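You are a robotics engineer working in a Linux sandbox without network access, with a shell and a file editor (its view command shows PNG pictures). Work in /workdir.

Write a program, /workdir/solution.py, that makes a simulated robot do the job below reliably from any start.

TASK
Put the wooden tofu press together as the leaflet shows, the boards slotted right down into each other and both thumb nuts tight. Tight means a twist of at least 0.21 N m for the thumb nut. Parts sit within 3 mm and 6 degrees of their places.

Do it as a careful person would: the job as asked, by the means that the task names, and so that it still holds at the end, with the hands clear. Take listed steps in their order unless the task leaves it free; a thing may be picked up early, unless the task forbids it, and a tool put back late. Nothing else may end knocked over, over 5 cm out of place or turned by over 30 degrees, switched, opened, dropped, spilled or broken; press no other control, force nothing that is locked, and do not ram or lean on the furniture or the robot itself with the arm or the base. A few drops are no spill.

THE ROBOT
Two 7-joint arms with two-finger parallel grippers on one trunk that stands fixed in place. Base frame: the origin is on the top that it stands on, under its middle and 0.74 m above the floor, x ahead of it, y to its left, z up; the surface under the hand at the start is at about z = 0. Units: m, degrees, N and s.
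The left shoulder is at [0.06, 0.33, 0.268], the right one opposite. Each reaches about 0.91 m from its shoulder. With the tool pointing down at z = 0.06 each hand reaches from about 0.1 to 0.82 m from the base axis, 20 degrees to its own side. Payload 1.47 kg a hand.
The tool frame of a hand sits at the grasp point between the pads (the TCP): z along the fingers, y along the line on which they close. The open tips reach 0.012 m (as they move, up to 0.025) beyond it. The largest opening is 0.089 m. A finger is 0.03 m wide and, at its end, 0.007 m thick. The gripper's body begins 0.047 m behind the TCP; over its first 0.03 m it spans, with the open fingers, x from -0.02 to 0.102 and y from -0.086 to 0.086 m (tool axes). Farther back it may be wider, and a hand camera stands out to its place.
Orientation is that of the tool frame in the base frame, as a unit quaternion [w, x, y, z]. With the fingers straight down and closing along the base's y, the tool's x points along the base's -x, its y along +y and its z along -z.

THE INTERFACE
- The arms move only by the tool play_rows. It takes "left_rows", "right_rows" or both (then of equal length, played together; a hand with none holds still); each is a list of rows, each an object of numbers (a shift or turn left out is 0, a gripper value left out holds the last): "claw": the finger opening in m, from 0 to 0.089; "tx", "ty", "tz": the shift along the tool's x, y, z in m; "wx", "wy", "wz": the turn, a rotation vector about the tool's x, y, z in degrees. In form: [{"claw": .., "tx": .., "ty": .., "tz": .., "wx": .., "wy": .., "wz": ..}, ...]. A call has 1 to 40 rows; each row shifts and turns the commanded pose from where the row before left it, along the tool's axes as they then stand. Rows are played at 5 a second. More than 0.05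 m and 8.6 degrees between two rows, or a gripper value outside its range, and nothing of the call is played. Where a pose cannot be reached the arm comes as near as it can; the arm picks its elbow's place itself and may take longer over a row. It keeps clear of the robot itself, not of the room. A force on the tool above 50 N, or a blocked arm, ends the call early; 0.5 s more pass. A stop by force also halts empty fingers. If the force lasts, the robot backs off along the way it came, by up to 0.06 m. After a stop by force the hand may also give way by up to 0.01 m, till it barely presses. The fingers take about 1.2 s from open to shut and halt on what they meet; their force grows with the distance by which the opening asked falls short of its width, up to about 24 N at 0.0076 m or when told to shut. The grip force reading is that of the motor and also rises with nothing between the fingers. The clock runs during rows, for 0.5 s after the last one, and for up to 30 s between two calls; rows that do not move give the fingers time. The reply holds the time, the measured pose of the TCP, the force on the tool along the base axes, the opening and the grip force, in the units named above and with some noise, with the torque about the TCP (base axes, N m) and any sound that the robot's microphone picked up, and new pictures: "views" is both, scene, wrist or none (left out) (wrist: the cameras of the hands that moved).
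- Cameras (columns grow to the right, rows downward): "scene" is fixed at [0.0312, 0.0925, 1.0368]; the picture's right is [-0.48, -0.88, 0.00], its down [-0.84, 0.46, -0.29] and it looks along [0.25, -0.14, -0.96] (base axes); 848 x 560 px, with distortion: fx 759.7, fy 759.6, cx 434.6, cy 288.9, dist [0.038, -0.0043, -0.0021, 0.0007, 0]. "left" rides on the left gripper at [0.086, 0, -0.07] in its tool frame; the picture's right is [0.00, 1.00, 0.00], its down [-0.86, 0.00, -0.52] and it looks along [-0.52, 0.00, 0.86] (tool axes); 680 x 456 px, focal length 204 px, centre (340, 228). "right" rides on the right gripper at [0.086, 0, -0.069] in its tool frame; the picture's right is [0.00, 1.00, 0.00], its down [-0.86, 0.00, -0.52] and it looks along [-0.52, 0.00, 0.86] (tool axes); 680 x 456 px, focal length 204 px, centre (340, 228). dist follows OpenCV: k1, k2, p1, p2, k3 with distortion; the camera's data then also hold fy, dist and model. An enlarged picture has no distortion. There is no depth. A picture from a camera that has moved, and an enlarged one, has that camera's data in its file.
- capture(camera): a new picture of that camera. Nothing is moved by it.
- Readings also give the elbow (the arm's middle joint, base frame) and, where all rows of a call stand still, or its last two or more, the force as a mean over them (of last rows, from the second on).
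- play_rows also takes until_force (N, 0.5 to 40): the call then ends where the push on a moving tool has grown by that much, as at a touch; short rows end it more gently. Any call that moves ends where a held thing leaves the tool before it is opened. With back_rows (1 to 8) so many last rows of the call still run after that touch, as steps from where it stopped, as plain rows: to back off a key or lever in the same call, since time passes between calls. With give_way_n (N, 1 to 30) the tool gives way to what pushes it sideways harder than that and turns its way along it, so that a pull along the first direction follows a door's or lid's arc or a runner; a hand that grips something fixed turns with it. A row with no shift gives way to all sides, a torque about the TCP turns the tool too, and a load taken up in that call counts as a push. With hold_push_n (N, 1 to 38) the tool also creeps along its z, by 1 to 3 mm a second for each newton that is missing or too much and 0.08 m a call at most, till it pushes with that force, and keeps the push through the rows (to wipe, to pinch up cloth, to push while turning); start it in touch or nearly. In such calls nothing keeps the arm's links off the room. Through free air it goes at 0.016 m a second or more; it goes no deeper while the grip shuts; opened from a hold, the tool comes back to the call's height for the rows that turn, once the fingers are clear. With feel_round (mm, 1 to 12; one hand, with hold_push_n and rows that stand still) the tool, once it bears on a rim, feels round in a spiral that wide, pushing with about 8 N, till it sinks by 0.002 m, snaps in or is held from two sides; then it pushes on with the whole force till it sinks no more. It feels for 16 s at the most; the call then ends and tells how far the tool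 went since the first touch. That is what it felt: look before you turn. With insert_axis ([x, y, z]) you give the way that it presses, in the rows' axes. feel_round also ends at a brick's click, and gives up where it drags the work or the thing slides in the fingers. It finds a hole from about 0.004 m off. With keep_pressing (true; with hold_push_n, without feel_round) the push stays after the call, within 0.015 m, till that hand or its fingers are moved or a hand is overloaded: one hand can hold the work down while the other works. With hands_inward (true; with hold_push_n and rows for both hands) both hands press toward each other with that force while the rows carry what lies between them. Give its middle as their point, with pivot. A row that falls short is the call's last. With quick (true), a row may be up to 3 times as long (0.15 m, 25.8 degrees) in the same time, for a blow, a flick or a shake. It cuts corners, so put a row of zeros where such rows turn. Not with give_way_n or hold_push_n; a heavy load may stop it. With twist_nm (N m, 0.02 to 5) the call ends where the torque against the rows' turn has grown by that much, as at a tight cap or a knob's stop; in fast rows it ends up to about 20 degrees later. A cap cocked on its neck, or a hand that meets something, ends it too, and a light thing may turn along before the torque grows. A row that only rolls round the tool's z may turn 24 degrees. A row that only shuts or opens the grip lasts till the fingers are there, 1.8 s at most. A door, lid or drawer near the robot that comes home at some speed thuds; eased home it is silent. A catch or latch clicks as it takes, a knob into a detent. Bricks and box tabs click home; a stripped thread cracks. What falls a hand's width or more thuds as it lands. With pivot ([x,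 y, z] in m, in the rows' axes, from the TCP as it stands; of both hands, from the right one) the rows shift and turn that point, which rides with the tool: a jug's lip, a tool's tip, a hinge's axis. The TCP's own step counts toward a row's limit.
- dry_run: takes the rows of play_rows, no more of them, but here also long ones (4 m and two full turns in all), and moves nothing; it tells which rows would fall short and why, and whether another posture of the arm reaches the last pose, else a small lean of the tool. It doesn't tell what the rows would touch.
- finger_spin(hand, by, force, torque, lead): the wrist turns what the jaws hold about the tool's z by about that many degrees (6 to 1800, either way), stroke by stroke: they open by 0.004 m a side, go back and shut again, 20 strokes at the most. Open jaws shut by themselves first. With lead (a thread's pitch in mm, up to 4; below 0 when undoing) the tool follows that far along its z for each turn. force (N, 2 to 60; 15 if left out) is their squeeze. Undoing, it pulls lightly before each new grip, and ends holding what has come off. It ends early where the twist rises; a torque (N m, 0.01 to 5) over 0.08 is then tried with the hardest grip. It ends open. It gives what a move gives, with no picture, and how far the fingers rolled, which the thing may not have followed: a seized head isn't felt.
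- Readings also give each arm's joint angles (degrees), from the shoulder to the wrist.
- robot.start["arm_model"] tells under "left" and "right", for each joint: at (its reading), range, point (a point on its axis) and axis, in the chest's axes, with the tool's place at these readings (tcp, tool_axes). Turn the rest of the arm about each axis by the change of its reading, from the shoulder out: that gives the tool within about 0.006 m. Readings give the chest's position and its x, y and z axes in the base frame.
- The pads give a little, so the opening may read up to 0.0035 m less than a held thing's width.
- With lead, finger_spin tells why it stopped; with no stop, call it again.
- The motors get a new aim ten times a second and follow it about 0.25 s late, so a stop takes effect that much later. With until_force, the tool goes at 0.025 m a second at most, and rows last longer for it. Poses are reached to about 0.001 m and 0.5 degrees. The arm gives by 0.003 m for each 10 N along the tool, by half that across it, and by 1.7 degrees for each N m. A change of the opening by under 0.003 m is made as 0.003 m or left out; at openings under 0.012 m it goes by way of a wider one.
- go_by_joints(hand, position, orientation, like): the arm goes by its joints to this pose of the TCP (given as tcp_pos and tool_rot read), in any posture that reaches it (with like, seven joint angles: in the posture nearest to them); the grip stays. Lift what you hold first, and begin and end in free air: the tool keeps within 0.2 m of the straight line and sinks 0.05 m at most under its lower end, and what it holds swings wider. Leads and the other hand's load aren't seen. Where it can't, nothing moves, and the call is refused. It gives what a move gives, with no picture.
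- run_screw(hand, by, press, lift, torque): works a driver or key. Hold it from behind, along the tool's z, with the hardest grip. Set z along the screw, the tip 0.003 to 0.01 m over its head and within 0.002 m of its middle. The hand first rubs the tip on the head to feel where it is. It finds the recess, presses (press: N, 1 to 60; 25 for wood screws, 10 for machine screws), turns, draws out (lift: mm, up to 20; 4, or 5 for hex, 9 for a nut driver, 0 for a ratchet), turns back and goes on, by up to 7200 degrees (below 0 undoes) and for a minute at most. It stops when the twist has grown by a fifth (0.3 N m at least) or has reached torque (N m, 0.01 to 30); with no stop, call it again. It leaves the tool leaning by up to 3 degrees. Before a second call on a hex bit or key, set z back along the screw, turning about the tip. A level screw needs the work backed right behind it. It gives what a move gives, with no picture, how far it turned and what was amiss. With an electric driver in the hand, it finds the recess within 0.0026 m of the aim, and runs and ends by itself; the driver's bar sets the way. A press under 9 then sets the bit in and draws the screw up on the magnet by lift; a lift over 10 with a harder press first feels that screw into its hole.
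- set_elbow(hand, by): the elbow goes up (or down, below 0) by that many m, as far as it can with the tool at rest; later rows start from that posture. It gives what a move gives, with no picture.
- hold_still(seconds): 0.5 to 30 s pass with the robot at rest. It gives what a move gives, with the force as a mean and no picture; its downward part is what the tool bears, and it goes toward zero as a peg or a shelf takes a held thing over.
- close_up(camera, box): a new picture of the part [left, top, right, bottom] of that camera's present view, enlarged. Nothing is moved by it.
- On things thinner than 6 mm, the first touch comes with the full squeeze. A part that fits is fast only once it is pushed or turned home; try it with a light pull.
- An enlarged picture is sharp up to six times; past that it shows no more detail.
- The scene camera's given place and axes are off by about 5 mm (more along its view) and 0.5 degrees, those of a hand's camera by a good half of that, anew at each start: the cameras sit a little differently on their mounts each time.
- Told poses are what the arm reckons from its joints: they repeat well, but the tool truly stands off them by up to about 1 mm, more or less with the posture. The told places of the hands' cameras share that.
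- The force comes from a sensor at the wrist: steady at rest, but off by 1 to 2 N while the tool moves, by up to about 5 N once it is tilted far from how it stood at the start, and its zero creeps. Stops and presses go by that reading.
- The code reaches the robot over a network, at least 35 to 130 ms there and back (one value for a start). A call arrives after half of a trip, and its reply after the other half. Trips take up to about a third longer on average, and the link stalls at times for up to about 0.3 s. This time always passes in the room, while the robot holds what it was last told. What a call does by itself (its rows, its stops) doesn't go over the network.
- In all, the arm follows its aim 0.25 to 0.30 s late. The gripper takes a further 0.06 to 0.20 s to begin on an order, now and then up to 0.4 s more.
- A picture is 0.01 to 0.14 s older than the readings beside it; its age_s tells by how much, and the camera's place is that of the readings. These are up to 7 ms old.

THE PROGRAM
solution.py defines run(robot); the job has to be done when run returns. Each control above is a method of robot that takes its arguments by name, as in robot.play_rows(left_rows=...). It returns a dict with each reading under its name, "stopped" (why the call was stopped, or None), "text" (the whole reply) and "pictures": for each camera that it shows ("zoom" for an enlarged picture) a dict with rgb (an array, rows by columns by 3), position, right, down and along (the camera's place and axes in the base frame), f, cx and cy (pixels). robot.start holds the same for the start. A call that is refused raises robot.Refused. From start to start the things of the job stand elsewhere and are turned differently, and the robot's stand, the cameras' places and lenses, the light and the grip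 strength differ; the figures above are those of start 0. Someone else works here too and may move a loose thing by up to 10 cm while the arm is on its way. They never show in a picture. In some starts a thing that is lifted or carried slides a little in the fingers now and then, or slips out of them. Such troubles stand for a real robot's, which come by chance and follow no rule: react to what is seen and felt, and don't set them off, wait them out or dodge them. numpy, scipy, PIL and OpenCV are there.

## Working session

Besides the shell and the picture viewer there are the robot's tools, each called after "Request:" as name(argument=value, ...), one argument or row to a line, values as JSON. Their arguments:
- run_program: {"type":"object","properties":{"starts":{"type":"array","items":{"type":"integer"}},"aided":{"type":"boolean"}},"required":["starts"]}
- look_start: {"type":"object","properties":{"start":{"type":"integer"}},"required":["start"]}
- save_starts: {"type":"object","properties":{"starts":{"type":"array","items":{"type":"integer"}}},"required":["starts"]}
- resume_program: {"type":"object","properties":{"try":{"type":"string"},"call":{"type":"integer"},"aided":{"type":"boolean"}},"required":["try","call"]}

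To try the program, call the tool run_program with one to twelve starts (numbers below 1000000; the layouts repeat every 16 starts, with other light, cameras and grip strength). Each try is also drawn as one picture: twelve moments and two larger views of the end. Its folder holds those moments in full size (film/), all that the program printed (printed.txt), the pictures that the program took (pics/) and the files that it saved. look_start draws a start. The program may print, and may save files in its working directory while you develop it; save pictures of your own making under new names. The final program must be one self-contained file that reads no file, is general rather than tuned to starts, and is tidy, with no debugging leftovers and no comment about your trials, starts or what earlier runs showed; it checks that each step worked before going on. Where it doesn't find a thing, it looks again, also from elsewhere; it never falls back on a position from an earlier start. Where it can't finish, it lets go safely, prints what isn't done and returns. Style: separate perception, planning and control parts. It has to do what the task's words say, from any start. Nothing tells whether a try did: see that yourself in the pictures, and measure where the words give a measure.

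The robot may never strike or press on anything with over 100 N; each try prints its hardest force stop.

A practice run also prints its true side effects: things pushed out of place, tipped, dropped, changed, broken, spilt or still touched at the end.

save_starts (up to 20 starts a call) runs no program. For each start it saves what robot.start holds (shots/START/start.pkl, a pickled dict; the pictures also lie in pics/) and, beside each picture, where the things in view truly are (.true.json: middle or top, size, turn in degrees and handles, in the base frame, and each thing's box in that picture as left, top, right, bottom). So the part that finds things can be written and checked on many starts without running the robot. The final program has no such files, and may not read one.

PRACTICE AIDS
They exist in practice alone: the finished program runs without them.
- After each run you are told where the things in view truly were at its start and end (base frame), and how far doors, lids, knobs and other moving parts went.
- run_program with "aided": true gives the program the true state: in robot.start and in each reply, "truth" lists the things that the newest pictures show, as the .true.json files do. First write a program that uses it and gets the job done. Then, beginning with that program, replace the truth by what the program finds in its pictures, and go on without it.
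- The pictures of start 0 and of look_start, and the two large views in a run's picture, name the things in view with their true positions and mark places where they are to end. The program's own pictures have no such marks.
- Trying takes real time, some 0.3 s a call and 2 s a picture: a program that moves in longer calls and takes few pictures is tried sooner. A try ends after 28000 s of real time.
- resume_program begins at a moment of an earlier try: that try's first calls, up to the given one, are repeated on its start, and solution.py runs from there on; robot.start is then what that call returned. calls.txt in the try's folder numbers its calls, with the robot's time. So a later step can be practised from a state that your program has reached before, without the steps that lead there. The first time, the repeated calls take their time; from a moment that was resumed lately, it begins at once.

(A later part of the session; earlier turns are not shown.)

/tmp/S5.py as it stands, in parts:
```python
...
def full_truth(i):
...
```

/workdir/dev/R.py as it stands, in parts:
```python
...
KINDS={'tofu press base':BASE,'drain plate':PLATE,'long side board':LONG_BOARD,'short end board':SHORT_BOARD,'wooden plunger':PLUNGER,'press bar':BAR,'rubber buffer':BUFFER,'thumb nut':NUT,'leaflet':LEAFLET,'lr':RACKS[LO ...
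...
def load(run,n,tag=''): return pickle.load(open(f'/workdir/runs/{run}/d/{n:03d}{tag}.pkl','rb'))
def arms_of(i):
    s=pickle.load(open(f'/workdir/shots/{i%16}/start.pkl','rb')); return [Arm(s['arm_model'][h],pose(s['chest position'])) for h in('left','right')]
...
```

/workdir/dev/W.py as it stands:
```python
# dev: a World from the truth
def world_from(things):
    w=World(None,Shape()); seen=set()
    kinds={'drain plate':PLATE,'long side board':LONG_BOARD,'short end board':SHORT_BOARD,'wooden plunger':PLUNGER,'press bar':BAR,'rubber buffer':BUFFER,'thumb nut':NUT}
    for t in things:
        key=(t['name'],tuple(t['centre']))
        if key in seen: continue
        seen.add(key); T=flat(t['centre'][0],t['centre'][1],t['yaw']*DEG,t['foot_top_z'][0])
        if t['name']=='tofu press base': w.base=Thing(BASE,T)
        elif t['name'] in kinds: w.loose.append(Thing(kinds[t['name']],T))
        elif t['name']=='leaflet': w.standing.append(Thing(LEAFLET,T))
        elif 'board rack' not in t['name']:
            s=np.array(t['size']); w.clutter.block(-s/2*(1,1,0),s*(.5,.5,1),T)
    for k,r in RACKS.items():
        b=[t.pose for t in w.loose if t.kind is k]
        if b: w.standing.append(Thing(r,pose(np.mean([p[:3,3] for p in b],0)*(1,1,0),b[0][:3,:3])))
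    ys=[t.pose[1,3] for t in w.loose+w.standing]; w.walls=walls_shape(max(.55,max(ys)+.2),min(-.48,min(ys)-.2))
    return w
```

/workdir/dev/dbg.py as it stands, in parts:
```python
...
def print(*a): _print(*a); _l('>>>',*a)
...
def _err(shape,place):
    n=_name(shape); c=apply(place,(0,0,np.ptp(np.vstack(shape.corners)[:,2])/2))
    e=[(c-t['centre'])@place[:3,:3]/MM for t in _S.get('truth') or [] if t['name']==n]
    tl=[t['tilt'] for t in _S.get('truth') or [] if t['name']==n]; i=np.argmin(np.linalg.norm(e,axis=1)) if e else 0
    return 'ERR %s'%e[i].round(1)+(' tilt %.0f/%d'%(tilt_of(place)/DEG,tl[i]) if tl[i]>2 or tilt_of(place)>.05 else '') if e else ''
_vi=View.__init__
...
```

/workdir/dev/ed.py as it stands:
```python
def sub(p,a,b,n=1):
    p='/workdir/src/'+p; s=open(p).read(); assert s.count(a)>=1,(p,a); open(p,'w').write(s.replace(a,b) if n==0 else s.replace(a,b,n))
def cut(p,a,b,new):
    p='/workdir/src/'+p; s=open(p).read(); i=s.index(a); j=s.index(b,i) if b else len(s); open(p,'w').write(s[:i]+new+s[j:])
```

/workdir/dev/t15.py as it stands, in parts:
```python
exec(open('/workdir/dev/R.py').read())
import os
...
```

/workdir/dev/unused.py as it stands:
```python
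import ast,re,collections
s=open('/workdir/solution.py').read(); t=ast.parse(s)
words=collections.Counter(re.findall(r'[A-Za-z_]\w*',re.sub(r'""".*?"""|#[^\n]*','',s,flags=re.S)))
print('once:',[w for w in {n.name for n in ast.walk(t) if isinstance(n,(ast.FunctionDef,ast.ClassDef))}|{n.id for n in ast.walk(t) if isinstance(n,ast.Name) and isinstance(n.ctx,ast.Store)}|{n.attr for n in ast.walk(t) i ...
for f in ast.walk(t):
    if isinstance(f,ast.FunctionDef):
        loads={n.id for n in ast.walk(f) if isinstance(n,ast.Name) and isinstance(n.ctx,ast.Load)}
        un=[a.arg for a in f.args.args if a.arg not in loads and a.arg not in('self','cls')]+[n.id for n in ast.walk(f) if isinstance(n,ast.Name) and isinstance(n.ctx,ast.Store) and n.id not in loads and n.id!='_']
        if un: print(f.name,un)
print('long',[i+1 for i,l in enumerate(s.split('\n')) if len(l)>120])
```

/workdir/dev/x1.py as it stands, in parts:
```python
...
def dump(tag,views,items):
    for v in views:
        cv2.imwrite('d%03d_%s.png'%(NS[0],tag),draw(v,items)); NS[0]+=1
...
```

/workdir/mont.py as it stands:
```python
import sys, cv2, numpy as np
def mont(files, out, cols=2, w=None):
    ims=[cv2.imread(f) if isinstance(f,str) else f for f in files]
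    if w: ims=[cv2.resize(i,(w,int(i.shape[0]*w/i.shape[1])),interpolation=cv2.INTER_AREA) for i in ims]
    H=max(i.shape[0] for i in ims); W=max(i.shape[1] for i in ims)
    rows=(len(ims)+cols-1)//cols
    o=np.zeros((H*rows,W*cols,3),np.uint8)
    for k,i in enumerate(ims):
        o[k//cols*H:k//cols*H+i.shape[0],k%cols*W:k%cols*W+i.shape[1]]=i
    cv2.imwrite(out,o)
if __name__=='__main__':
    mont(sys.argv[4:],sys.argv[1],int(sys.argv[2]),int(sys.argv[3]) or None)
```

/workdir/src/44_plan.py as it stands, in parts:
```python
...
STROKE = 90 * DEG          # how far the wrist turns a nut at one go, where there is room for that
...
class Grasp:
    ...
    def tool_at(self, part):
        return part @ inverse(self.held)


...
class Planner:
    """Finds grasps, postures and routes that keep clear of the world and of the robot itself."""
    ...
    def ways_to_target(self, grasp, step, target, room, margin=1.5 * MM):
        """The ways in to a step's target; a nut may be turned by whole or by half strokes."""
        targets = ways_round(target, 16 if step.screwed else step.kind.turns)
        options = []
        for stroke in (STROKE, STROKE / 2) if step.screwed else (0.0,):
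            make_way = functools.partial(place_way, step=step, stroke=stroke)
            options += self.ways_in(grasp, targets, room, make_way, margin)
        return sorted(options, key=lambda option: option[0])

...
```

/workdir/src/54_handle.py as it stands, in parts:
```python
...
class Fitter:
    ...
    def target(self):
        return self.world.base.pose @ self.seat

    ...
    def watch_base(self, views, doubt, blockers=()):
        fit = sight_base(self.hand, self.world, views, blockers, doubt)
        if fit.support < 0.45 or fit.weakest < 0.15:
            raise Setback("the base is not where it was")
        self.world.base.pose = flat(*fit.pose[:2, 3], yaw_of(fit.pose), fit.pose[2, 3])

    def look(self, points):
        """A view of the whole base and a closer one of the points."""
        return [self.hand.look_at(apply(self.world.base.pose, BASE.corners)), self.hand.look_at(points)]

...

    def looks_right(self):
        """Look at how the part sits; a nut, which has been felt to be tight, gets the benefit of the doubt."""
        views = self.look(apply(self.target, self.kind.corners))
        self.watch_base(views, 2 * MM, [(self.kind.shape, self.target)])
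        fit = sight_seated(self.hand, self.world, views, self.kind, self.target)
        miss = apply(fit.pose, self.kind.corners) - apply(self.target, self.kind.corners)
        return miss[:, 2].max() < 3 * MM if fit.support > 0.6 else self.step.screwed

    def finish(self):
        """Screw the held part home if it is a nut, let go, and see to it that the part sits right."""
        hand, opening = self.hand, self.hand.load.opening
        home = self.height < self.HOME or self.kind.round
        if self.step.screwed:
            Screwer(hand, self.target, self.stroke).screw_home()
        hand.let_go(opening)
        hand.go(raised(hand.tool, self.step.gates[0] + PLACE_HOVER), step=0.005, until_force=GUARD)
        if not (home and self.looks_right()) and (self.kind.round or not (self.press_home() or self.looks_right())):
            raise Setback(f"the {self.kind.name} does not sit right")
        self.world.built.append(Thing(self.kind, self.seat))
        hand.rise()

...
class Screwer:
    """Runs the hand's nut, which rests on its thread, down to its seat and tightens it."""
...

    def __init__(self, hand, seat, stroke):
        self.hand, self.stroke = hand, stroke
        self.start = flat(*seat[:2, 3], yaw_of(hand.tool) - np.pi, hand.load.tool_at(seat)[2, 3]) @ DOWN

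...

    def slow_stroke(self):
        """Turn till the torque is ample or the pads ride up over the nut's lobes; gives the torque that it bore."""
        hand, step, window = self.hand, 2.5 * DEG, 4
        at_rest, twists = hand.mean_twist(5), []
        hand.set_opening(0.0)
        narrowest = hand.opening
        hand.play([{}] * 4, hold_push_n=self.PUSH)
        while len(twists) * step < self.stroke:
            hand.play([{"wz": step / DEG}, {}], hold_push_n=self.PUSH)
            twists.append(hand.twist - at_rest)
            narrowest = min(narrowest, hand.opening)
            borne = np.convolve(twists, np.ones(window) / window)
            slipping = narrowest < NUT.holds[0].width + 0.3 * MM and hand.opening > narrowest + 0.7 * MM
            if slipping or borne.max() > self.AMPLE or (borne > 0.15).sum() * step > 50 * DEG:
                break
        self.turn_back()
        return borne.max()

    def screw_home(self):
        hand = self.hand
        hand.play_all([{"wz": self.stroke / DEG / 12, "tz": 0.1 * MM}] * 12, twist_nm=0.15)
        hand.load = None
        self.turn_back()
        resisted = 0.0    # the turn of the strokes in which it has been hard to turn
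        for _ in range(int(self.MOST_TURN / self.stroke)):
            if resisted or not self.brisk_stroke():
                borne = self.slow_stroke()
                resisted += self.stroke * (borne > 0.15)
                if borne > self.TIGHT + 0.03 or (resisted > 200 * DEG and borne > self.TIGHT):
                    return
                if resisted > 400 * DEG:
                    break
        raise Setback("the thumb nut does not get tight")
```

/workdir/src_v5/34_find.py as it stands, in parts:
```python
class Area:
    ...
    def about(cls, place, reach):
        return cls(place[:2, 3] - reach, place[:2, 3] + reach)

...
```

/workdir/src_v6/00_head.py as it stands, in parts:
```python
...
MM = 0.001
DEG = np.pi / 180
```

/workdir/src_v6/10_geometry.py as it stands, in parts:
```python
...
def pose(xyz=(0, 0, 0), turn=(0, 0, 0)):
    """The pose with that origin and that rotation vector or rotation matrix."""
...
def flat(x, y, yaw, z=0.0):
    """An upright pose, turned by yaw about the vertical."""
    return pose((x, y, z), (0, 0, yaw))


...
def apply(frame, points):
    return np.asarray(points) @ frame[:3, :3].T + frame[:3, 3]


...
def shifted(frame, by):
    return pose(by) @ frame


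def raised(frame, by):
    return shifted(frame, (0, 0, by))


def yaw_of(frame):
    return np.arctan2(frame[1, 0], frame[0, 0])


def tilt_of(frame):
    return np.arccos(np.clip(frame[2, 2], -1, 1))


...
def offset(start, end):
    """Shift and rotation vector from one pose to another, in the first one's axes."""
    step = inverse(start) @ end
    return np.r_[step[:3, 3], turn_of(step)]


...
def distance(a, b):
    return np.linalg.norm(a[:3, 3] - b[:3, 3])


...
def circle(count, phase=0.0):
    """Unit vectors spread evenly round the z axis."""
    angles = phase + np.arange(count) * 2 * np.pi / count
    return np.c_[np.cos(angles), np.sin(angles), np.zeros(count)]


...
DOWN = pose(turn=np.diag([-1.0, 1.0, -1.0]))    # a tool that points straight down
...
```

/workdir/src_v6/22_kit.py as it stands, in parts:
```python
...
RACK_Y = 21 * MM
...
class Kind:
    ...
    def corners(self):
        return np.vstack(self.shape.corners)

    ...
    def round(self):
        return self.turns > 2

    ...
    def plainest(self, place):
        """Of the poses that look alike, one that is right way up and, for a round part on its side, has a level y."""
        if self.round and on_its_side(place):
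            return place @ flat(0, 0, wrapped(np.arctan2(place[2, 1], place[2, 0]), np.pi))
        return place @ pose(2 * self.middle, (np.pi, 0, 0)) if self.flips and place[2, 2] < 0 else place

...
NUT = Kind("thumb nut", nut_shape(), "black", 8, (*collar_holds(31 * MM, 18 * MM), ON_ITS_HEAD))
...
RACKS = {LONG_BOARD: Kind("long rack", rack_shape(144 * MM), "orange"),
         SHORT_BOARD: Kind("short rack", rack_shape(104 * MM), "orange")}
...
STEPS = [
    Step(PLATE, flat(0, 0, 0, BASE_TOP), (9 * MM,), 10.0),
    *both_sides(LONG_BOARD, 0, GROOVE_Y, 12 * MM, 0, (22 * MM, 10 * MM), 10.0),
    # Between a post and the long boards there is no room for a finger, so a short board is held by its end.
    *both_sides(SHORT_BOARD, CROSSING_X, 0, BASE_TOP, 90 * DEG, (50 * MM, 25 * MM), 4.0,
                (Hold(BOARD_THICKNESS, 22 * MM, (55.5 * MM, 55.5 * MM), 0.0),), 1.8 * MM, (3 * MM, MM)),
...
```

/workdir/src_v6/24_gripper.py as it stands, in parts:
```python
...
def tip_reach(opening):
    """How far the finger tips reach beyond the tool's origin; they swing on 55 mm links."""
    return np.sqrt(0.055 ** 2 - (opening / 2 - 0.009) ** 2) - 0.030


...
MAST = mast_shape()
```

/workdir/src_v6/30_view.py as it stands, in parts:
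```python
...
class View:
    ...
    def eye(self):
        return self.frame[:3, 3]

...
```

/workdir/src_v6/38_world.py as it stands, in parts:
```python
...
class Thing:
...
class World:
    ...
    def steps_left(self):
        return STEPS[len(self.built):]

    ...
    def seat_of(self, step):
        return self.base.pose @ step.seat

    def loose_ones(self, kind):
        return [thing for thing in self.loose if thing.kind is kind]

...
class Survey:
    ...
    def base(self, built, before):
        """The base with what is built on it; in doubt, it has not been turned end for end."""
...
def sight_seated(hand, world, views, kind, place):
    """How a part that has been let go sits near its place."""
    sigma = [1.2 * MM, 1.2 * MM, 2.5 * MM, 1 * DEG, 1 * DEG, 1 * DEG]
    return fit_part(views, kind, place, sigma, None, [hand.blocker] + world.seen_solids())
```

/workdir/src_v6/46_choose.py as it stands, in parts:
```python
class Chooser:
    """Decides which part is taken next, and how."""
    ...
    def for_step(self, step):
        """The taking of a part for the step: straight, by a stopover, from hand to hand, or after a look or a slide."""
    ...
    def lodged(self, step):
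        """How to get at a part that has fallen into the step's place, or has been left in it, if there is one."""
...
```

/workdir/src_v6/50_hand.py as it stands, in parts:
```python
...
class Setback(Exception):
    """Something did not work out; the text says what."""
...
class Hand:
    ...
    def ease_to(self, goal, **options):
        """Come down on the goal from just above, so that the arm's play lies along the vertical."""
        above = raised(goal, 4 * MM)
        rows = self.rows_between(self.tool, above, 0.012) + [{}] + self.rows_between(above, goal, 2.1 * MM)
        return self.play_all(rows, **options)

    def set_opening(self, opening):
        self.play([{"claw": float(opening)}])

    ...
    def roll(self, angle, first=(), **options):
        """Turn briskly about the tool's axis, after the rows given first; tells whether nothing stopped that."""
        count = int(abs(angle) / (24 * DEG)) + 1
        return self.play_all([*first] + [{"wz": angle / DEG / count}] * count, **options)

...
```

```bash
cd /workdir && cat dev/drill.py; python3 -c "import mujoco" 2>&1; python3 -c "import pybullet" 2>&1; sed -n 1,102p src/10_geometry.py | grep -n "^def \|\"\"\"" | cut -c1-150; ls runs | sed 's/_.*//' | uniq -c | tail -12
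```

```text
# ---- dev: drop one kind of part again and again, and recover it up to the point where it would be built in
def run(robot):
    t=time.time(); r=_Robot(robot); job=Job(r); crew,world=job.crew,job.world
    rng=np.random.default_rng(int(abs(robot.start['pictures']['left']['rgb'].sum()))%100000)
    crew.wake(); crew.take_stock(LOOKOUTS[0])
    bx=round(world.base.pose[1,3]*100); kinds=CFG(world); count=[0]
    class Done(Exception): pass
    for kind in kinds:
        first=[s for s in STEPS if s.kind is kind]; rest=[s for s in STEPS if s.kind is not kind]; STEPS[:]=first+rest
        class F:
            def __init__(s,crew,hand,step,reach): s.h=hand
            def build_in(s):
                h=s.h; count[0]+=1; _l('#### READY',count[0],kind.name)
                if count[0]>DROPS: job.put_aside(h,job.chooser.stopovers(kind)); raise Done
                z=rng.uniform(.05,.16); p=next(job.planner.free_places(kind,h.part)); rc=job.planner.placing(h.arm,h.load,Step(kind,None),p)
                if rc: crew.travel(h,rc.posture)
                else: z=max(z,.15)
                h.move(raised(h.tool,z-h.part[2,3])@pose(turn=(rng.normal(0,.15),rng.normal(0,.3),0)),until_force=6)
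                m={'tx':rng.normal(0,.006),'ty':rng.normal(0,.004),'wy':rng.normal(0,2.5)}
                h.play([{'claw':h.opening+.012,**m}]*3+[{}]*2); h.play([{'claw':0.0}]*1+[{}]*4); _l('DROPPED at',h.part[:3,3]/MM); _S['focus']=h.part; h.check_load(); h.let_go(.06); raise Setback('dropped')
            def take_over(s,t): raise Setback('take over')
        globals()['Fitter']=F; count[0]=0; _S['focus']=None; job.SETBACKS=4*DROPS; job.MOVES=10*DROPS
        try: job.build()
        except Done: pass
        job.clear_hands()
    _l('real %.0f s'%(time.time()-t))
def _truth_after(s,r,world,wanted,hints):
    n=_name(wanted[0].shape); _l('   TRUE',[((np.array(t['centre'])/MM).round().tolist(),t['tilt'],t['yaw']) for t in _S.get('truth') or [] if t['name']==n])
_wrap(Survey,'update',after=_truth_after)

_fs=Chooser.for_step
def _for_step(c,step):
    if _S.get('focus') is not None:
        c.world.loose_ones=lambda k:sorted(World.loose_ones(c.world,k),key=lambda t:distance(t.pose,_S['focus']))[:1]
    try: return _fs(c,step)
    finally: c.world.__dict__.pop('loose_ones',None)
Chooser.for_step=_for_step
_sd2=set_down
def set_down(crew,hand,reach): _S['focus']=reach.part; _sd2(crew,hand,reach)
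Traceback (most recent call last):
  File "<string>", line 1, in <module>
    import pybullet
ModuleNotFoundError: No module named 'pybullet'
6:def pose(xyz=(0, 0, 0), turn=(0, 0, 0)):
7:    """The pose with that origin and that rotation vector or rotation matrix."""
15:def squared_up(matrix):
16:    """The rotation matrix nearest to a rounded one."""
20:def flat(x, y, yaw, z=0.0):
21:    """An upright pose, turned by yaw about the vertical."""
25:def inverse(frame):
30:def apply(frame, points):
34:def placed_all(frames, points):
35:    """The points as they lie in each of the frames."""
40:def shifted(frame, by):
44:def raised(frame, by):
48:def yaw_of(frame):
52:def tilt_of(frame):
56:def on_its_side(frame):
60:def turn_of(frame):
64:def offset(start, end):
65:    """Shift and rotation vector from one pose to another, in the first one's axes."""
70:def between(start, end, share):
71:    """The pose that lies that share of the way from one pose to another."""
76:def distance(a, b):
80:def unit(vectors):
85:def wrapped(angle, period=2 * np.pi):
89:def circle(count, phase=0.0):
90:    """Unit vectors spread evenly round the z axis."""
100:def ways_round(place, count):
101:    """The poses that look the same for a thing with that many ways round."""
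      6 035
     12 036
      6 037
      1 038
      1 039
      1 040
      1 041
      6 042
      6 043
      5 044
      6 045
      6 046
```

```bash
cd /workdir && python3 -c "import mujoco; print(mujoco.__version__)"; cat dev/S.py | cut -c1-220; grep -h -B0 "left the tool" runs/0[34]*/log.txt | awk '{print $NF}' | tr '\n' ' '
```

```text
3.10.0
exec(open('/workdir/dev/L.py').read()); exec(open('/workdir/dev/W.py').read())
def survey_data(i):
    return pickle.load(open(glob.glob(f'/workdir/runs/02[12]_start{32+i}/survey.pkl')[0],'rb'))
def tiles(d,h): return [View(p,f) for p,f in d[h]['pics'][1:]]
def full_truth(i):
    T=truth(i); d=survey_data(i)
    for t in d['truth']:
        if not any(t['name']==u['name'] and np.linalg.norm(np.subtract(t['centre'],u['centre']))<.004 for u in T): T.append(t)
    extra={5:('rubber buffer',[.087,.208,.008],27),9:('thumb nut',[.116,-.436,.009],103),14:('thumb nut',[.095,-.249,.009],70)}
    if i in extra:
        n,c,y=extra[i]
        if not any(np.linalg.norm(np.subtract(c,u['centre']))<.004 for u in T): T.append(dict(name=n,centre=c,yaw=y,foot_top_z=[0,0]))
    return T
def scan(i):
    d=survey_data(i); s=d['start']; chest=pose(s['chest position'])
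    arms={h:Arm(s['arm_model'][h],chest) for h in('left','right')}
    balls=np.vstack([arms[h].balls(d[h]['posture'][None])[0][0][BALL_LINKS<=4] for h in arms])
    wide=[];til=[]
    for h in arms:
        vs=[v.without([(gripper_shape(round(d[h]['opening'],3)),d[h]['tool']),(MAST,np.eye(4))],balls) for v in (View(*d[h]['pics'][0]),View(stitch([p for p,f in d[h]['pics'][1:]]),d[h]['pics'][1][1]))]
        wide.append(vs[0]); til.append(vs[1])
    return wide,til
def stitch(ps,key='rgb'):
    return dict(ps[0],**{key:np.hstack([np.vstack([p[key] for p in ps[:2]]),np.vstack([p[key] for p in ps[2:]])])})
40.3 -- 109.4 -- 133.6 -- 211.7 -- 216.2 -- 41.0 -- 185.2 -- 169.2 -- 225.2 -- 159.4 -- 27.9 -- 206.3 -- 177.3 -- 163.5 -- 155.2 -- 145.1 -- 207.1 -- 42.4 -- 229.7 -- 27.6 -- 28.4 -- 105.7 -- 206.6 -- 171.7 -- 133.2 -- 28.2 -- 155.8 -- 163.6 -- 102.6 -- 163.6 -- 240.2 -- 135.7 -- 245.5 -- 165.1 -- 151.4 -- 146.6 -- 108.2 -- 145.1 -- 150.4 
```

```bash
cd /workdir && cat dev/W.py | cut -c1-200; sed -n 1,60p src/20_shape.py | grep -n "def \|self\.[a-z]* *=" 
```

```text
# dev: a World from the truth
def world_from(things):
    w=World(None,Shape()); seen=set()
    kinds={'drain plate':PLATE,'long side board':LONG_BOARD,'short end board':SHORT_BOARD,'wooden plunger':PLUNGER,'press bar':BAR,'rubber buffer':BUFFER,'thumb nut':NUT}
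    for t in things:
        key=(t['name'],tuple(t['centre']))
        if key in seen: continue
        seen.add(key); T=flat(t['centre'][0],t['centre'][1],t['yaw']*DEG,t['foot_top_z'][0])
        if t['name']=='tofu press base': w.base=Thing(BASE,T)
        elif t['name'] in kinds: w.loose.append(Thing(kinds[t['name']],T))
        elif t['name']=='leaflet': w.standing.append(Thing(LEAFLET,T))
        elif 'board rack' not in t['name']:
            s=np.array(t['size']); w.clutter.block(-s/2*(1,1,0),s*(.5,.5,1),T)
    for k,r in RACKS.items():
        b=[t.pose for t in w.loose if t.kind is k]
        if b: w.standing.append(Thing(r,pose(np.mean([p[:3,3] for p in b],0)*(1,1,0),b[0][:3,:3])))
    ys=[t.pose[1,3] for t in w.loose+w.standing]; w.walls=walls_shape(max(.55,max(ys)+.2),min(-.48,min(ys)-.2))
    return w
15:    def __init__(self, spacing=2.5 * MM):
16:        self.spacing = spacing
17:        self.planes = np.zeros((0, self.FACETS + 2, 4))
18:        self.corners = []
19:        self.samples = np.zeros((0, 14))
22:    def joined(cls, things):
33:    def solid(self, normals, corners):
36:        self.planes = np.r_[self.planes, np.resize(planes, (1, self.FACETS + 2, 4))]
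39:    def block(self, low, high, frame=np.eye(4)):
43:    def drum(self, x, y, radius, low, high):
48:    def wedge(self, outline, low, high):
55:    def _add(self, points, tangents, first, second, rounding=0.0, flank=0.0):
58:        self.samples = np.r_[self.samples, np.hstack(columns + [extra])]
60:    def _along(self, start, end):
```

```bash
cd /workdir && cat > dev/phys.py <<'EOF'
exec(open('/workdir/dev/R.py').read())
import mujoco
NAME={k:n for n,k in KINDS.items()}
def _f(a): return ' '.join('%.6f'%x for x in np.ravel(a))
def _pq(T):
    x,y,z,w=Rotation.from_matrix(T[:3,:3]).as_quat(); return 'pos="%s" quat="%s"'%(_f(T[:3,3]),_f([w,x,y,z]))
def solids_of(kind):
    B=lambda lo,hi:np.array(list(itertools.product(*zip(lo,hi))))
    if kind in RACKS.values():
        c=kind.shape.corners; L=c[1][:,0].max(); out=[c[0]]
        for s in (-1,1):
            y=s*RACK_Y
            out+=[B((-L,y+k*.0075-.0015,.01),(L,y+k*.0075+.0015,.02)) for k in (-1,1)]+[B((k*(L-.0015)-.0015,y-.009,.01),(k*(L-.0015)+.0015,y+.009,.02)) for k in (-1,1)]
        return out
    return kind.shape.corners
class Phys:
    def __init__(s,w,tip=None):
        s.w=w; meshes=[]
        def geoms(cs):
            o=''
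            for c in cs:
                lo,hi=c.min(0),c.max(0)
                if len(c)==8 and (np.minimum(abs(c-lo),abs(c-hi))<1e-7).all(): o+='<geom type="box" pos="%s" size="%s"/>'%(_f((lo+hi)/2),_f((hi-lo)/2))
                elif len(c)>12 and abs((hi-lo)[0]-(hi-lo)[1])<.002: o+='<geom type="cylinder" pos="%s" size="%s"/>'%(_f((lo+hi)/2),_f(((hi-lo)/2)[1:]))
                else: meshes.append('<mesh name="m%d" vertex="%s"/>'%(len(meshes),_f(c))); o+='<geom type="mesh" mesh="m%d"/>'%(len(meshes)-1)
            return o
        b='<geom type="plane" size="2 2 1"/><geom type="cylinder" pos=".06 .33 .1" size=".06 .1"/><geom type="cylinder" pos=".06 -.33 .1" size=".06 .1"/>'+geoms(MAST.corners[:2])+geoms(w.clutter.corners)
        for k,T in [(t.kind,t.pose) for t in [w.base]+w.standing]+[(t.kind,w.base.pose@t.pose) for t in w.built]: b+='<body %s>%s</body>'%(_pq(T),geoms(solids_of(k)))
        for t in w.loose: b+='<body %s><freejoint/>%s</body>'%(_pq(t.pose),geoms(solids_of(t.kind)))
        if tip is not None: b+='<body pos="%s" gravcomp="1"><joint type="slide" axis="1 0 0" damping="40"/><joint type="slide" axis="0 1 0" damping="40"/><joint type="slide" axis="0 0 1" damping="60"/><body %s gravcomp="1"><geom type="box" pos="0 0 %f" size=".015 .0075 .015" mass=".3" friction="1.1 .01 .001"/></body></body>'%(_f(tip[:3,3]),_pq(pose(turn=tip[:3,:3])),tip_reach(0.0)-.015)
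        s.m=mujoco.MjModel.from_xml_string('<mujoco><option timestep="0.001" cone="elliptic" impratio="5" integrator="implicitfast"/><default><geom density="650" friction=".5 .003 .0003" condim="6" solref=".005 .7"/></default><asset>%s</asset><worldbody>%s</worldbody></mujoco>'%(''.join(meshes),b)); s.d=mujoco.MjData(s.m)
    def run(s,T):
        mujoco.mj_step(s.m,s.d,int(T*1000))
    def read(s):
        for i,t in enumerate(s.w.loose):
            q=s.d.qpos[7*i:7*i+7]; t.pose=t.kind.plainest(pose(q[:3],Rotation.from_quat([*q[4:],q[3]]).as_matrix()))
def drop(w,t,T,v):
    t.pose=T; p=Phys(w); i=w.loose.index(t); p.d.qvel[6*i:6*i+6]=v; p.run(2.5); p.read()
def drag(w,tool,path,push=6.0):
    p=Phys(w,raised(tool,.003)); path=np.vstack([np.zeros(3),np.reshape(path,(-1,3))]); goals=[np.zeros(3)]*400
    for a,b in zip(path,path[1:]): goals+=list(np.linspace(a,b,int(np.linalg.norm(b-a)/.03*1000)+1))
    for g in goals+[path[-1]]*200:
        p.d.qfrc_applied[-3:]=[*(3000*(g-p.d.qpos[-3:])[:2]),-push]; mujoco.mj_step(p.m,p.d)
    p.d.qfrc_applied[-3:]=[0,0,5]; p.run(1.0); p.read()
def staged(lay,k):
    """The world of a layout with k steps done."""
    w=world_from(full_truth(lay))
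    return w
def save(w): return dict(built=len(w.built),loose=[(NAME[t.kind],t.pose) for t in w.loose])
def restore(lay,c):
    w=world_from(full_truth(lay)); w.built=[Thing(s.kind,s.seat) for s in STEPS[:c['built']]]; w.loose=[Thing(KINDS[n],p.copy(),True) for n,p in c['loose']]; return w
def sketch(w,centre,half=.17,size=340,mark=None):
    im=np.full((size,size,3),235,np.uint8); px=lambda p:np.c_[size/2-(p[:,1]-centre[1])*size/2/half,size/2-(p[:,0]-centre[0])*size/2/half].round().astype(np.int32)
    items=[(apply(T,c),(170,170,170)) for sh,T in [(MAST,np.eye(4)),(w.clutter,np.eye(4))] for c in sh.corners[:2 if sh is MAST else 99]]+[(np.array([.06,y,0])+.06*circle(16),(170,170,170)) for y in(-.33,.33)]
    for k,T,col in [(t.kind,t.pose,(90,130,190)) for t in [w.base]+w.standing]+[(t.kind,w.base.pose@t.pose,(120,190,120)) for t in w.built]+[(t.kind,t.pose,(60,220,250) if t is mark else (220,170,120)) for t in w.loose]: items+=[(apply(T,c),col) for c in k.shape.corners]
    for c,col in sorted(items,key=lambda i:i[0][:,2].max()):
        h=cv2.convexHull(px(c)); cv2.fillPoly(im,[h],col); cv2.polylines(im,[h],True,(0,0,0),1)
    return im
EOF
cat > dev/gen_drops.py <<'EOF'
exec(open('/workdir/dev/phys.py').read())
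rng=np.random.default_rng(int(sys.argv[1])); cases=[]; t0=time.time()
for n in range(int(sys.argv[2])):
    lay=n%16; k=int(rng.integers(0,11)) if len(sys.argv)<4 else int(rng.choice(eval(sys.argv[3])))
    w=world_from(full_truth(lay))
    for s in STEPS[:k]:
        o=w.loose_ones(s.kind)
        if o: w.loose.remove(o[rng.integers(len(o))])
        w.built.append(Thing(s.kind,s.seat))
    o=w.loose_ones(STEPS[k].kind)
    if not o: continue
    t=o[rng.integers(len(o))]; carry=rng.random()<.2
    T=raised(t.pose,rng.uniform(.05,.19)) if not carry else shifted(t.pose,rng.uniform(0,1)*(w.seat_of(STEPS[k])-t.pose)[:3,3]*(1,1,0)+(0,0,.2))@flat(0,0,rng.uniform(-1,1))
    m=t.kind.middle; T=shifted(T,rng.normal(0,.005,3))@pose(m,rng.normal(0,(.04,.15,.03)))@pose(-m)
    drop(w,t,T,np.r_[rng.normal(0,.03,2),.05,rng.normal(0,(.6,1.2,.3))])
    cases.append(dict(save(w),lay=lay,i=w.loose.index(t),carry=carry))
pickle.dump(cases,open('/tmp/drops_%s.pkl'%sys.argv[1],'wb')); print(len(cases),time.time()-t0)
for c in cases[:48]:
    n,p=c['loose'][c['i']]; print(c['lay'],n[:9],int(c['carry']),(apply(p,KINDS[n].middle)/MM).round(),'tilt %.0f'%(tilt_of(p)/DEG),end=' | ')
EOF
OMP_NUM_THREADS=1 python3 dev/gen_drops.py 1 96 "[1,2,3,4]"
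```

```text
96 15.754735469818115
0 long side 0 [ 403. -179.   24.] tilt 90 | 1 long side 0 [ 319. -183.   37.] tilt 33 | 2 short end 0 [ 252. -350.   40.] tilt 27 | 3 short end 0 [ 322. -343.   16.] tilt 119 | 4 short end 0 [ 214. -489.   10.] tilt 104 | 5 short end 0 [ 350. -322.   24.] tilt 90 | 6 short end 0 [ 348. -419.   40.] tilt 6 | 7 long side 0 [ 345. -127.   15.] tilt 110 | 8 long side 0 [334.   8.  16.] tilt 86 | 9 long side 0 [ 350. -411.   44.] tilt 26 | 10 long side 0 [ 335. -102.   16.] tilt 111 | 11 long side 0 [ 355. -242.   40.] tilt 0 | 12 short end 0 [ 300. -393.   35.] tilt 13 | 13 long side 0 [ 326. -292.   24.] tilt 71 | 14 short end 0 [ 357. -436.    9.] tilt 102 | 15 short end 0 [ 410. -528.   40.] tilt 6 | 0 short end 0 [ 372. -330.   31.] tilt 42 | 1 long side 1 [242.  96.  16.] tilt 115 | 2 long side 0 [ 268. -226.   44.] tilt 26 | 3 short end 0 [ 311. -282.   45.] tilt 0 | 4 short end 1 [ 243. -122.   57.] tilt 17 | 5 long side 0 [ 353. -156.   40.] tilt 0 | 6 short end 1 [197. 105.   4.] tilt 90 | 7 long side 0 [ 337. -134.   16.] tilt 115 | 8 long side 0 [351. -52.  44.] tilt 26 | 9 long side 0 [ 366. -432.   24.] tilt 90 | 10 long side 0 [349. -86.  44.] tilt 26 | 11 long side 0 [ 357. -364.    4.] tilt 90 | 12 short end 0 [ 313. -447.    4.] tilt 90 | 13 long side 0 [ 301. -280.   24.] tilt 90 | 14 short end 0 [ 353. -372.   34.] tilt 26 | 15 short end 1 [ 260. -217.   76.] tilt 90 | 0 long side 0 [ 403. -150.   50.] tilt 0 | 1 long side 0 [ 340. -149.   24.] tilt 90 | 2 long side 0 [ 279. -231.   24.] tilt 90 | 3 long side 0 [ 366. -239.   21.] tilt 79 | 4 short end 1 [ 245. -272.   30.] tilt 6 | 5 long side 0 [ 354. -147.   50.] tilt 0 | 6 short end 1 [251.  69.   4.] tilt 90 | 7 short end 0 [ 381. -291.   45.] tilt 0 | 8 short end 0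 [ 355. -221.   20.] tilt 74 | 9 short end 0 [ 247. -560.   34.] tilt 26 | 10 short end 0 [ 227. -227.   31.] tilt 45 | 11 short end 0 [ 218. -392.   19.] tilt 130 | 12 long side 0 [ 358. -181.   44.] tilt 26 | 13 long side 0 [ 300. -274.   20.] tilt 102 | 14 short end 0 [ 333. -362.   35.] tilt 0 | 15 long side 0 [ 374. -376.   44.] tilt 26 | 
```

```bash
cd /workdir && cat dev/L.py | cut -c1-200; cat > dev/eval_drops.py <<'EOF'
exec(open('/workdir/dev/phys.py').read())
cases=pickle.load(open('/tmp/drops_%s.pkl'%sys.argv[1],'rb')); ids=eval(sys.argv[2])
for n in ids:
    if n>=len(cases): break
    c=cases[n]; w=restore(c['lay'],c); P=Planner(arms_of(c['lay']),w); C=Chooser(P); t0=time.time(); out=[]; kind=w.steps_left[0].kind; ok=True
    for it in range(9):
        if not w.steps_left or w.steps_left[0].kind is not kind: break
        st=w.steps_left[0]; tr=C.lodged(st) or C.for_step(st)
        if not tr:
            ok=False; break
        if tr.shift is not None:
            tool=tr.grasp.tool_at(tr.pick.part); P.tried.append(tool); before=tr.thing.pose; old=[(t,t.pose) for t in w.loose if t is not tr.thing]
            drag(w,tool,tr.shift); m=tr.thing.kind.middle
            out.append('slide %s->%s%s'%((tr.shift[:2]/MM).round(),((apply(tr.thing.pose,m)-apply(before,m))/MM).round(),' MOVED'*any(distance(t.pose,p)>.01 for t,p in old))); continue
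        out.append(('side' if tr.grasp.sideways else 'take')+' %.1f'%tr.cost); w.loose.remove(tr.thing); w.built.append(Thing(st.kind,st.seat))
        p=Phys(w); p.run(1.0); p.read()
    else: ok=False
    if not ok: pickle.dump(dict(save(w),lay=c['lay']),open('/tmp/fail_%s_%d.pkl'%(sys.argv[1],n),'wb'))
    print(n,c['lay'],kind.name,'OK' if ok else 'FAIL',' | '.join(out),'%.0fs'%(time.time()-t0),flush=True)
EOF
export OMP_NUM_THREADS=1; (python3 dev/eval_drops.py 1 "range(0,96,2)" > /tmp/ev0.txt 2>&1 &); (python3 dev/eval_drops.py 1 "range(1,96,2)" > /tmp/ev1.txt 2>&1 &) ; sleep 420; cat /tmp/ev0.txt /tmp/ev1.txt | sort -n
```

```text
import glob,sys,pickle,json,os,time
sys.path.insert(0,'/workdir')
from mont import mont
for _f in sorted(glob.glob('/workdir/src/*.py')): exec(compile(open(_f).read(),_f,'exec'))
np.set_printoptions(precision=3,suppress=True,linewidth=200)
def draw(view,items,blockers=(),scale=1):
    im=cv2.resize(np.clip(view.rgb[...,::-1],0,255).astype(np.uint8),None,fx=scale,fy=scale,interpolation=cv2.INTER_CUBIC)
    for shape,place,*b in items:
        pts,pix,nrm=seen_edges(view,shape,place,b[0] if b else blockers)
        if not len(pts): continue
        way,c=nearest_edges(view,pix,nrm,1.5)
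        for p,w,k in zip(pix,way,c):
            col=(0,255,0) if abs(w)<1.3 and k>EDGE_CONTRAST else (0,0,255)
            cv2.circle(im,tuple(np.round(((p+.5)*scale-.5)*16).astype(int)),int(16*1.0),col,-1,cv2.LINE_AA,4)
    return im
def mmdeg(v): return np.r_[v[:3]/MM,v[3:]/DEG]
def truth(i):
    d={}
    for c in ['scene','left','right']:
        for t in json.load(open(f'/workdir/shots/{i%16}/pics/000_{c}.true.json'))['things']: d[(t['name'],tuple(t['centre']))]=t
    return list(d.values())
def tpose(t): return flat(t['centre'][0],t['centre'][1],t['yaw']*DEG,t['foot_top_z'][0])
def shape_fit(make,p0,obs,sig,iters=6,width=(4,3,2,1.5,1.5,1.5)):
    """dev: fit shape parameters together with a free pose per (view,pose)."""
    p=np.array(p0,float); poses=[o[1].copy() for o in obs]; n=len(p)
    for w in width:
        sh=make(p); H=np.eye(n)/(3*MM)**2; g=-(p-p0)/(3*MM)**2; keep=[]
        shs=[make(p+1e-6*e) for e in np.eye(n)]
        for k,o in enumerate(obs):
            v=o[0]; T=poses[k]; bl=o[2] if len(o)>2 else ()
            pts,pix,nrm=seen_edges(v,sh,T,bl)
            if len(pts)<10: keep.append(None); continue
            eye=apply(inverse(T),v.eye); allp=apply(T,sh.edges_from(eye)[0])
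            from scipy.spatial import cKDTree
            idx=cKDTree(allp).query(pts)[1]
            Js=[]
            for s2 in shs:
                q=s2.edges_from(eye)[0]
                q=apply(T,q); q=q[idx] if len(q)==len(allp) else q[cKDTree(q).query(pts)[1]]
                Js.append(np.clip(((v.project(q)-pix)*nrm).sum(1)/1e-6,-3e4,3e4))
            Js=np.array(Js).T; Jp=edge_slopes(v,pts,nrm,T)
            way,c=nearest_edges(v,pix,nrm,w); W=np.clip(c/EDGE_CONTRAST-.5,0,2)/2/(1+(way/(.6*w))**2)**2
            d0=offset(o[1],T); Pm=np.diag(1/np.array(sig)**2)
            A=Jp.T@(W[:,None]*Jp)+Pm; B=Jp.T@(W[:,None]*Js); b=Jp.T@(W*way)-Pm@d0; Ai=np.linalg.inv(A)
            H+=Js.T@(W[:,None]*Js)-B.T@Ai@B; g+=Js.T@(W*way)-B.T@Ai@b; keep.append((Ai,B,b))
        dp=np.linalg.solve(H,g); p+=dp
        for k,kk in enumerate(keep):
            if kk: d=kk[0]@(kk[2]-kk[1]@dp); poses[k]=poses[k]@pose(d[:3],d[3:])
    return p,np.sqrt(np.diag(np.linalg.inv(H))),poses

def oldview(p,C=np.eye(4)): return View(p,told_frame(p)@C)
0 0 long board OK side 0.0 4s
1 1 long board OK take 5.6 | side 0.1 18s
2 2 short board OK take 5.0 | take 2.0 7s
3 3 short board OK slide [40.  0.]->[32.  2. -0.] | slide [40.  0.]->[32.  2. -0.] | slide [40.  0.]->[33.  3. -5.] | side 0.1 60s
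4 4 short board OK take 0.9 | side 0.4 17s
5 5 short board OK side 0.0 5s
6 6 short board OK take 1.9 0s
7 7 long board OK take 0.0 | side 0.0 5s
8 8 long board OK slide [-35.  20.]->[-30.  18.  -4.] MOVED | slide [-70.   0.]->[-60.   2.  -8.] | side 0.0 67s
9 9 long board FAIL  5s
10 10 long board OK side 0.1 4s
11 11 long board OK take 0.1 | take 0.0 1s
12 12 short board OK take 2.1 0s
13 13 long board FAIL take 0.0 | slide [40.  0.]->[ 6.  3. -2.] | slide [-40.   0.]->[-8.  1. -1.] | slide [-40.   0.]->[-6.  1. -0.] | slide [-40.   0.]->[-9.  1. -0.] 97s
14 14 short board OK take 1.9 | side 0.1 6s
15 15 short board OK take 2.2 | take 2.0 1s
16 0 short board OK slide [35. 20.]->[15.  9. -2.] | take 2.8 | side 0.0 34s
17 1 long board OK side 2.1 4s
18 2 long board OK take 0.4 1s
19 3 short board OK take 2.1 0s
20 4 short board OK take 5.3 9s
21 5 long board OK take 1.3 | take 0.0 7s
22 6 short board OK side 0.1 5s
23 7 long board OK side 2.0 4s
24 8 long board OK take 0.3 1s
25 9 long board OK side 0.0 5s
26 10 long board OK take 0.1 | take 0.2 2s
27 11 long board OK take 0.1 | side 2.9 2s
28 12 short board OK take 2.1 | slide [40.  0.]->[38. -0.  0.] | side 0.7 20s
29 13 long board OK slide [-20.  35.]->[-19.  33.   0.] | side 0.5 21s
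30 14 short board FAIL  4s
31 15 short board OK take 1.9 | side 0.2 4s
32 0 long board OK take 0.1 | take 0.0 3s
33 1 long board OK side 0.0 4s
34 2 long board OK side 0.2 4s
35 3 long board OK take 0.0 | side 2.7 3s
36 4 short board OK take 2.1 | take 0.9 13s
37 5 long board OK take 0.0 0s
38 6 short board OK side 0.2 5s
39 7 short board OK take 1.9 1s
40 8 short board OK side 0.2 4s
41 9 short board OK take 6.6 | take 2.1 8s
42 10 short board OK take 4.6 | side 0.2 114s
43 11 short board OK slide [-20.  35.]->[-16.  28. -15.] MOVED | slide [ 0. 40.]->[-0. 37.  0.] | side 0.6 49s
44 12 long board OK take 0.0 1s
45 13 long board OK take 0.0 | slide [40.  0.]->[36. -1.  0.] | side 0.1 31s
46 14 short board OK take 4.7 | take 1.9 6s
47 15 long board OK take 0.2 1s
48 0 long board OK side 0.0 4s
49 1 long board OK side 0.0 4s
50 2 short board OK take 2.1 | side 0.1 4s
51 3 short board OK take 1.3 45s
52 4 long board OK take 5.3 | side 0.0 11s
53 5 short board OK side 0.3 4s
54 6 short board OK side 0.0 5s
55 7 long board OK take 0.0 0s
56 8 short board OK take 2.0 | slide [40.  0.]->[37.  1. -4.] | side 0.4 35s
57 9 long board OK take 1.9 | take 0.2 26s
58 10 long board OK take 1.4 | take 0.1 8s
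59 11 long board OK take 0.1 | take 0.0 1s
60 12 short board OK side 3.4 3s
```

```bash
cd /workdir && cat > /tmp/e1.py <<'EOF'
exec(open('/workdir/dev/ed.py').read())
sub('44_plan.py','(STROKE, STROKE / 2) if step.screwed','(STROKE, 0.75 * STROKE) if step.screwed')
sub('44_plan.py','a nut may be turned by whole or by half strokes','where room is short, a nut is turned by shorter strokes')
sub('54_handle.py','Screwer(hand, self.target, self.stroke).screw_home()','Screwer(self).screw_home()')
sub('54_handle.py','''    def looks_right(self):
        """Look at how the part sits; a nut, which has been felt to be tight, gets the benefit of the doubt."""
        views = self.look(apply(self.target, self.kind.corners))
        self.watch_base(views, 2 * MM, [(self.kind.shape, self.target)])
        fit = sight_seated(self.hand, self.world, views, self.kind, self.target)
''','''    def look_at_seat(self, doubt):
        """With the part let go in its place: see where the base stands now; gives the views."""
        views = self.look(apply(self.target, self.kind.corners))
        self.watch_base(views, doubt, [(self.kind.shape, self.target)])
        return views

    def looks_right(self):
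        """Look at how the part sits; a nut, which has been felt to be tight, gets the benefit of the doubt."""
        fit = sight_seated(self.hand, self.world, self.look_at_seat(2 * MM), self.kind, self.target)
''')
cut('54_handle.py','''    def __init__(self, hand, seat, stroke):''','''    def slow_stroke(self):''','''    def __init__(self, fitter):
        self.fitter, self.hand, self.stroke = fitter, fitter.hand, fitter.stroke
        self.start = flat(0, 0, yaw_of(self.hand.tool) - np.pi, self.hand.load.tool_at(fitter.target)[2, 3]) @ DOWN

    def turn_back(self):
        """Let the nut go, and bring the hand to where a stroke begins."""
        hand, start = self.hand, shifted(self.start, self.fitter.target[:3, 3] * (1, 1, 0))
        if hand.opening < NUT.holds[0].width - 4 * MM:
            hand.set_opening(self.OPEN)
            raise Setback("the thumb nut is not between the fingers")
        hand.roll(offset(hand.tool, start)[5], [{"claw": self.OPEN}])
        if distance(hand.tool, start) > MM:
            hand.ease_to(start)

    def centre(self):
        """The strokes can shift the base; a hand that stands off the nut's axis would then drag it about."""
        self.fitter.look_at_seat(5 * MM)
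        self.turn_back()

    def brisk_stroke(self):
        """Tells whether the nut turned freely."""
        free = self.hand.roll(self.stroke, [{"claw": 0.0}], twist_nm=0.12)
        self.turn_back()
        return free

''')
sub('54_handle.py','''            if resisted or not self.brisk_stroke():
                borne''','''            if resisted or not self.brisk_stroke():
                self.centre()
                borne''')
EOF
python3 /tmp/e1.py && python3 dev/build.py && python3 dev/unused.py; sleep 200; cat /tmp/ev0.txt /tmp/ev1.txt | sort -n | tail -n +62 | grep -v "OK take [0-9.]* [0-9]*s\|OK side [0-9.]* [0-9]*s"; ls /tmp/fail*; pgrep -f eval_drops
```

```text
2707 lines
once: ['numpy']
long []
62 14 short board OK slide [40.  0.]->[38. -0.  0.] | side 0.6 22s
63 15 short board OK take 1.9 | take 2.3 1s
64 0 long board OK take 8.9 | take 0.0 11s
66 2 short board OK take 2.2 | side 0.3 4s
67 3 short board OK take 2.1 | take 1.5 52s
68 4 short board OK take 2.7 | slide [-20.  35.]->[-21.  32. -15.] MOVED | side 1.7 33s
70 6 short board OK take 2.0 | side 0.8 3s
71 7 long board FAIL  5s
72 8 long board OK slide [-40.   0.]->[-36.  -2.  -3.] | side 0.0 33s
73 9 short board OK slide [-40.   0.]->[-38.  -0.   0.] | slide [-40.   0.]->[-38.  -0.   0.] | side 0.0 34s
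76 12 short board OK slide [40.  0.]->[ 8. -3. -1.] | slide [40.  0.]->[32.  3. -0.] | slide [40.  0.]->[31.  1. -4.] | side 0.3 54s
80 0 short board OK slide [35. 20.]->[29. 19.  1.] | side 0.9 35s
81 1 long board OK take 0.0 | side 2.2 4s
82 2 long board OK take 0.7 | side 0.7 9s
86 6 long board FAIL take 0.0 15s
89 9 short board OK take 4.3 | side 0.0 5s
93 13 short board FAIL slide [40.  0.]->[33. -0. -3.] 36s
95 15 long board OK take 0.5 | take 0.2 13s
/tmp/fail_1_13.pkl
/tmp/fail_1_30.pkl
/tmp/fail_1_71.pkl
/tmp/fail_1_86.pkl
/tmp/fail_1_9.pkl
/tmp/fail_1_93.pkl
11478
```

```bash
cd /workdir && cat > dev/show_fails.py <<'EOF'
exec(open('/workdir/dev/phys.py').read())
ims=[]
for f in sys.argv[1:]:
    c=pickle.load(open(f,'rb')); w=restore(c['lay'],c); k=w.steps_left[0].kind; ts=w.loose_ones(k); t=max(ts,key=lambda t:tilt_of(t.pose))
    im=sketch(w,apply(t.pose,k.middle),.15,300,t); z=apply(t.pose,k.corners)[:,2]/MM
    cv2.putText(im,'%s %s'%(f[10:-4],' '.join('t%.0f z%.0f-%.0f'%(tilt_of(u.pose)/DEG,*np.percentile(apply(u.pose,k.corners)[:,2]/MM,[0,100])) for u in ts)),(3,12),0,.4,(0,0,200),1); ims.append(im)
while len(ims)%4: ims.append(ims[0]*0)
cv2.imwrite('/workdir/pics/a.png',np.vstack([np.hstack(ims[i:i+4]) for i in range(0,len(ims),4)]))
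EOF
python3 dev/show_fails.py /tmp/fail_1_*.pkl
```

```text
(no output)
```

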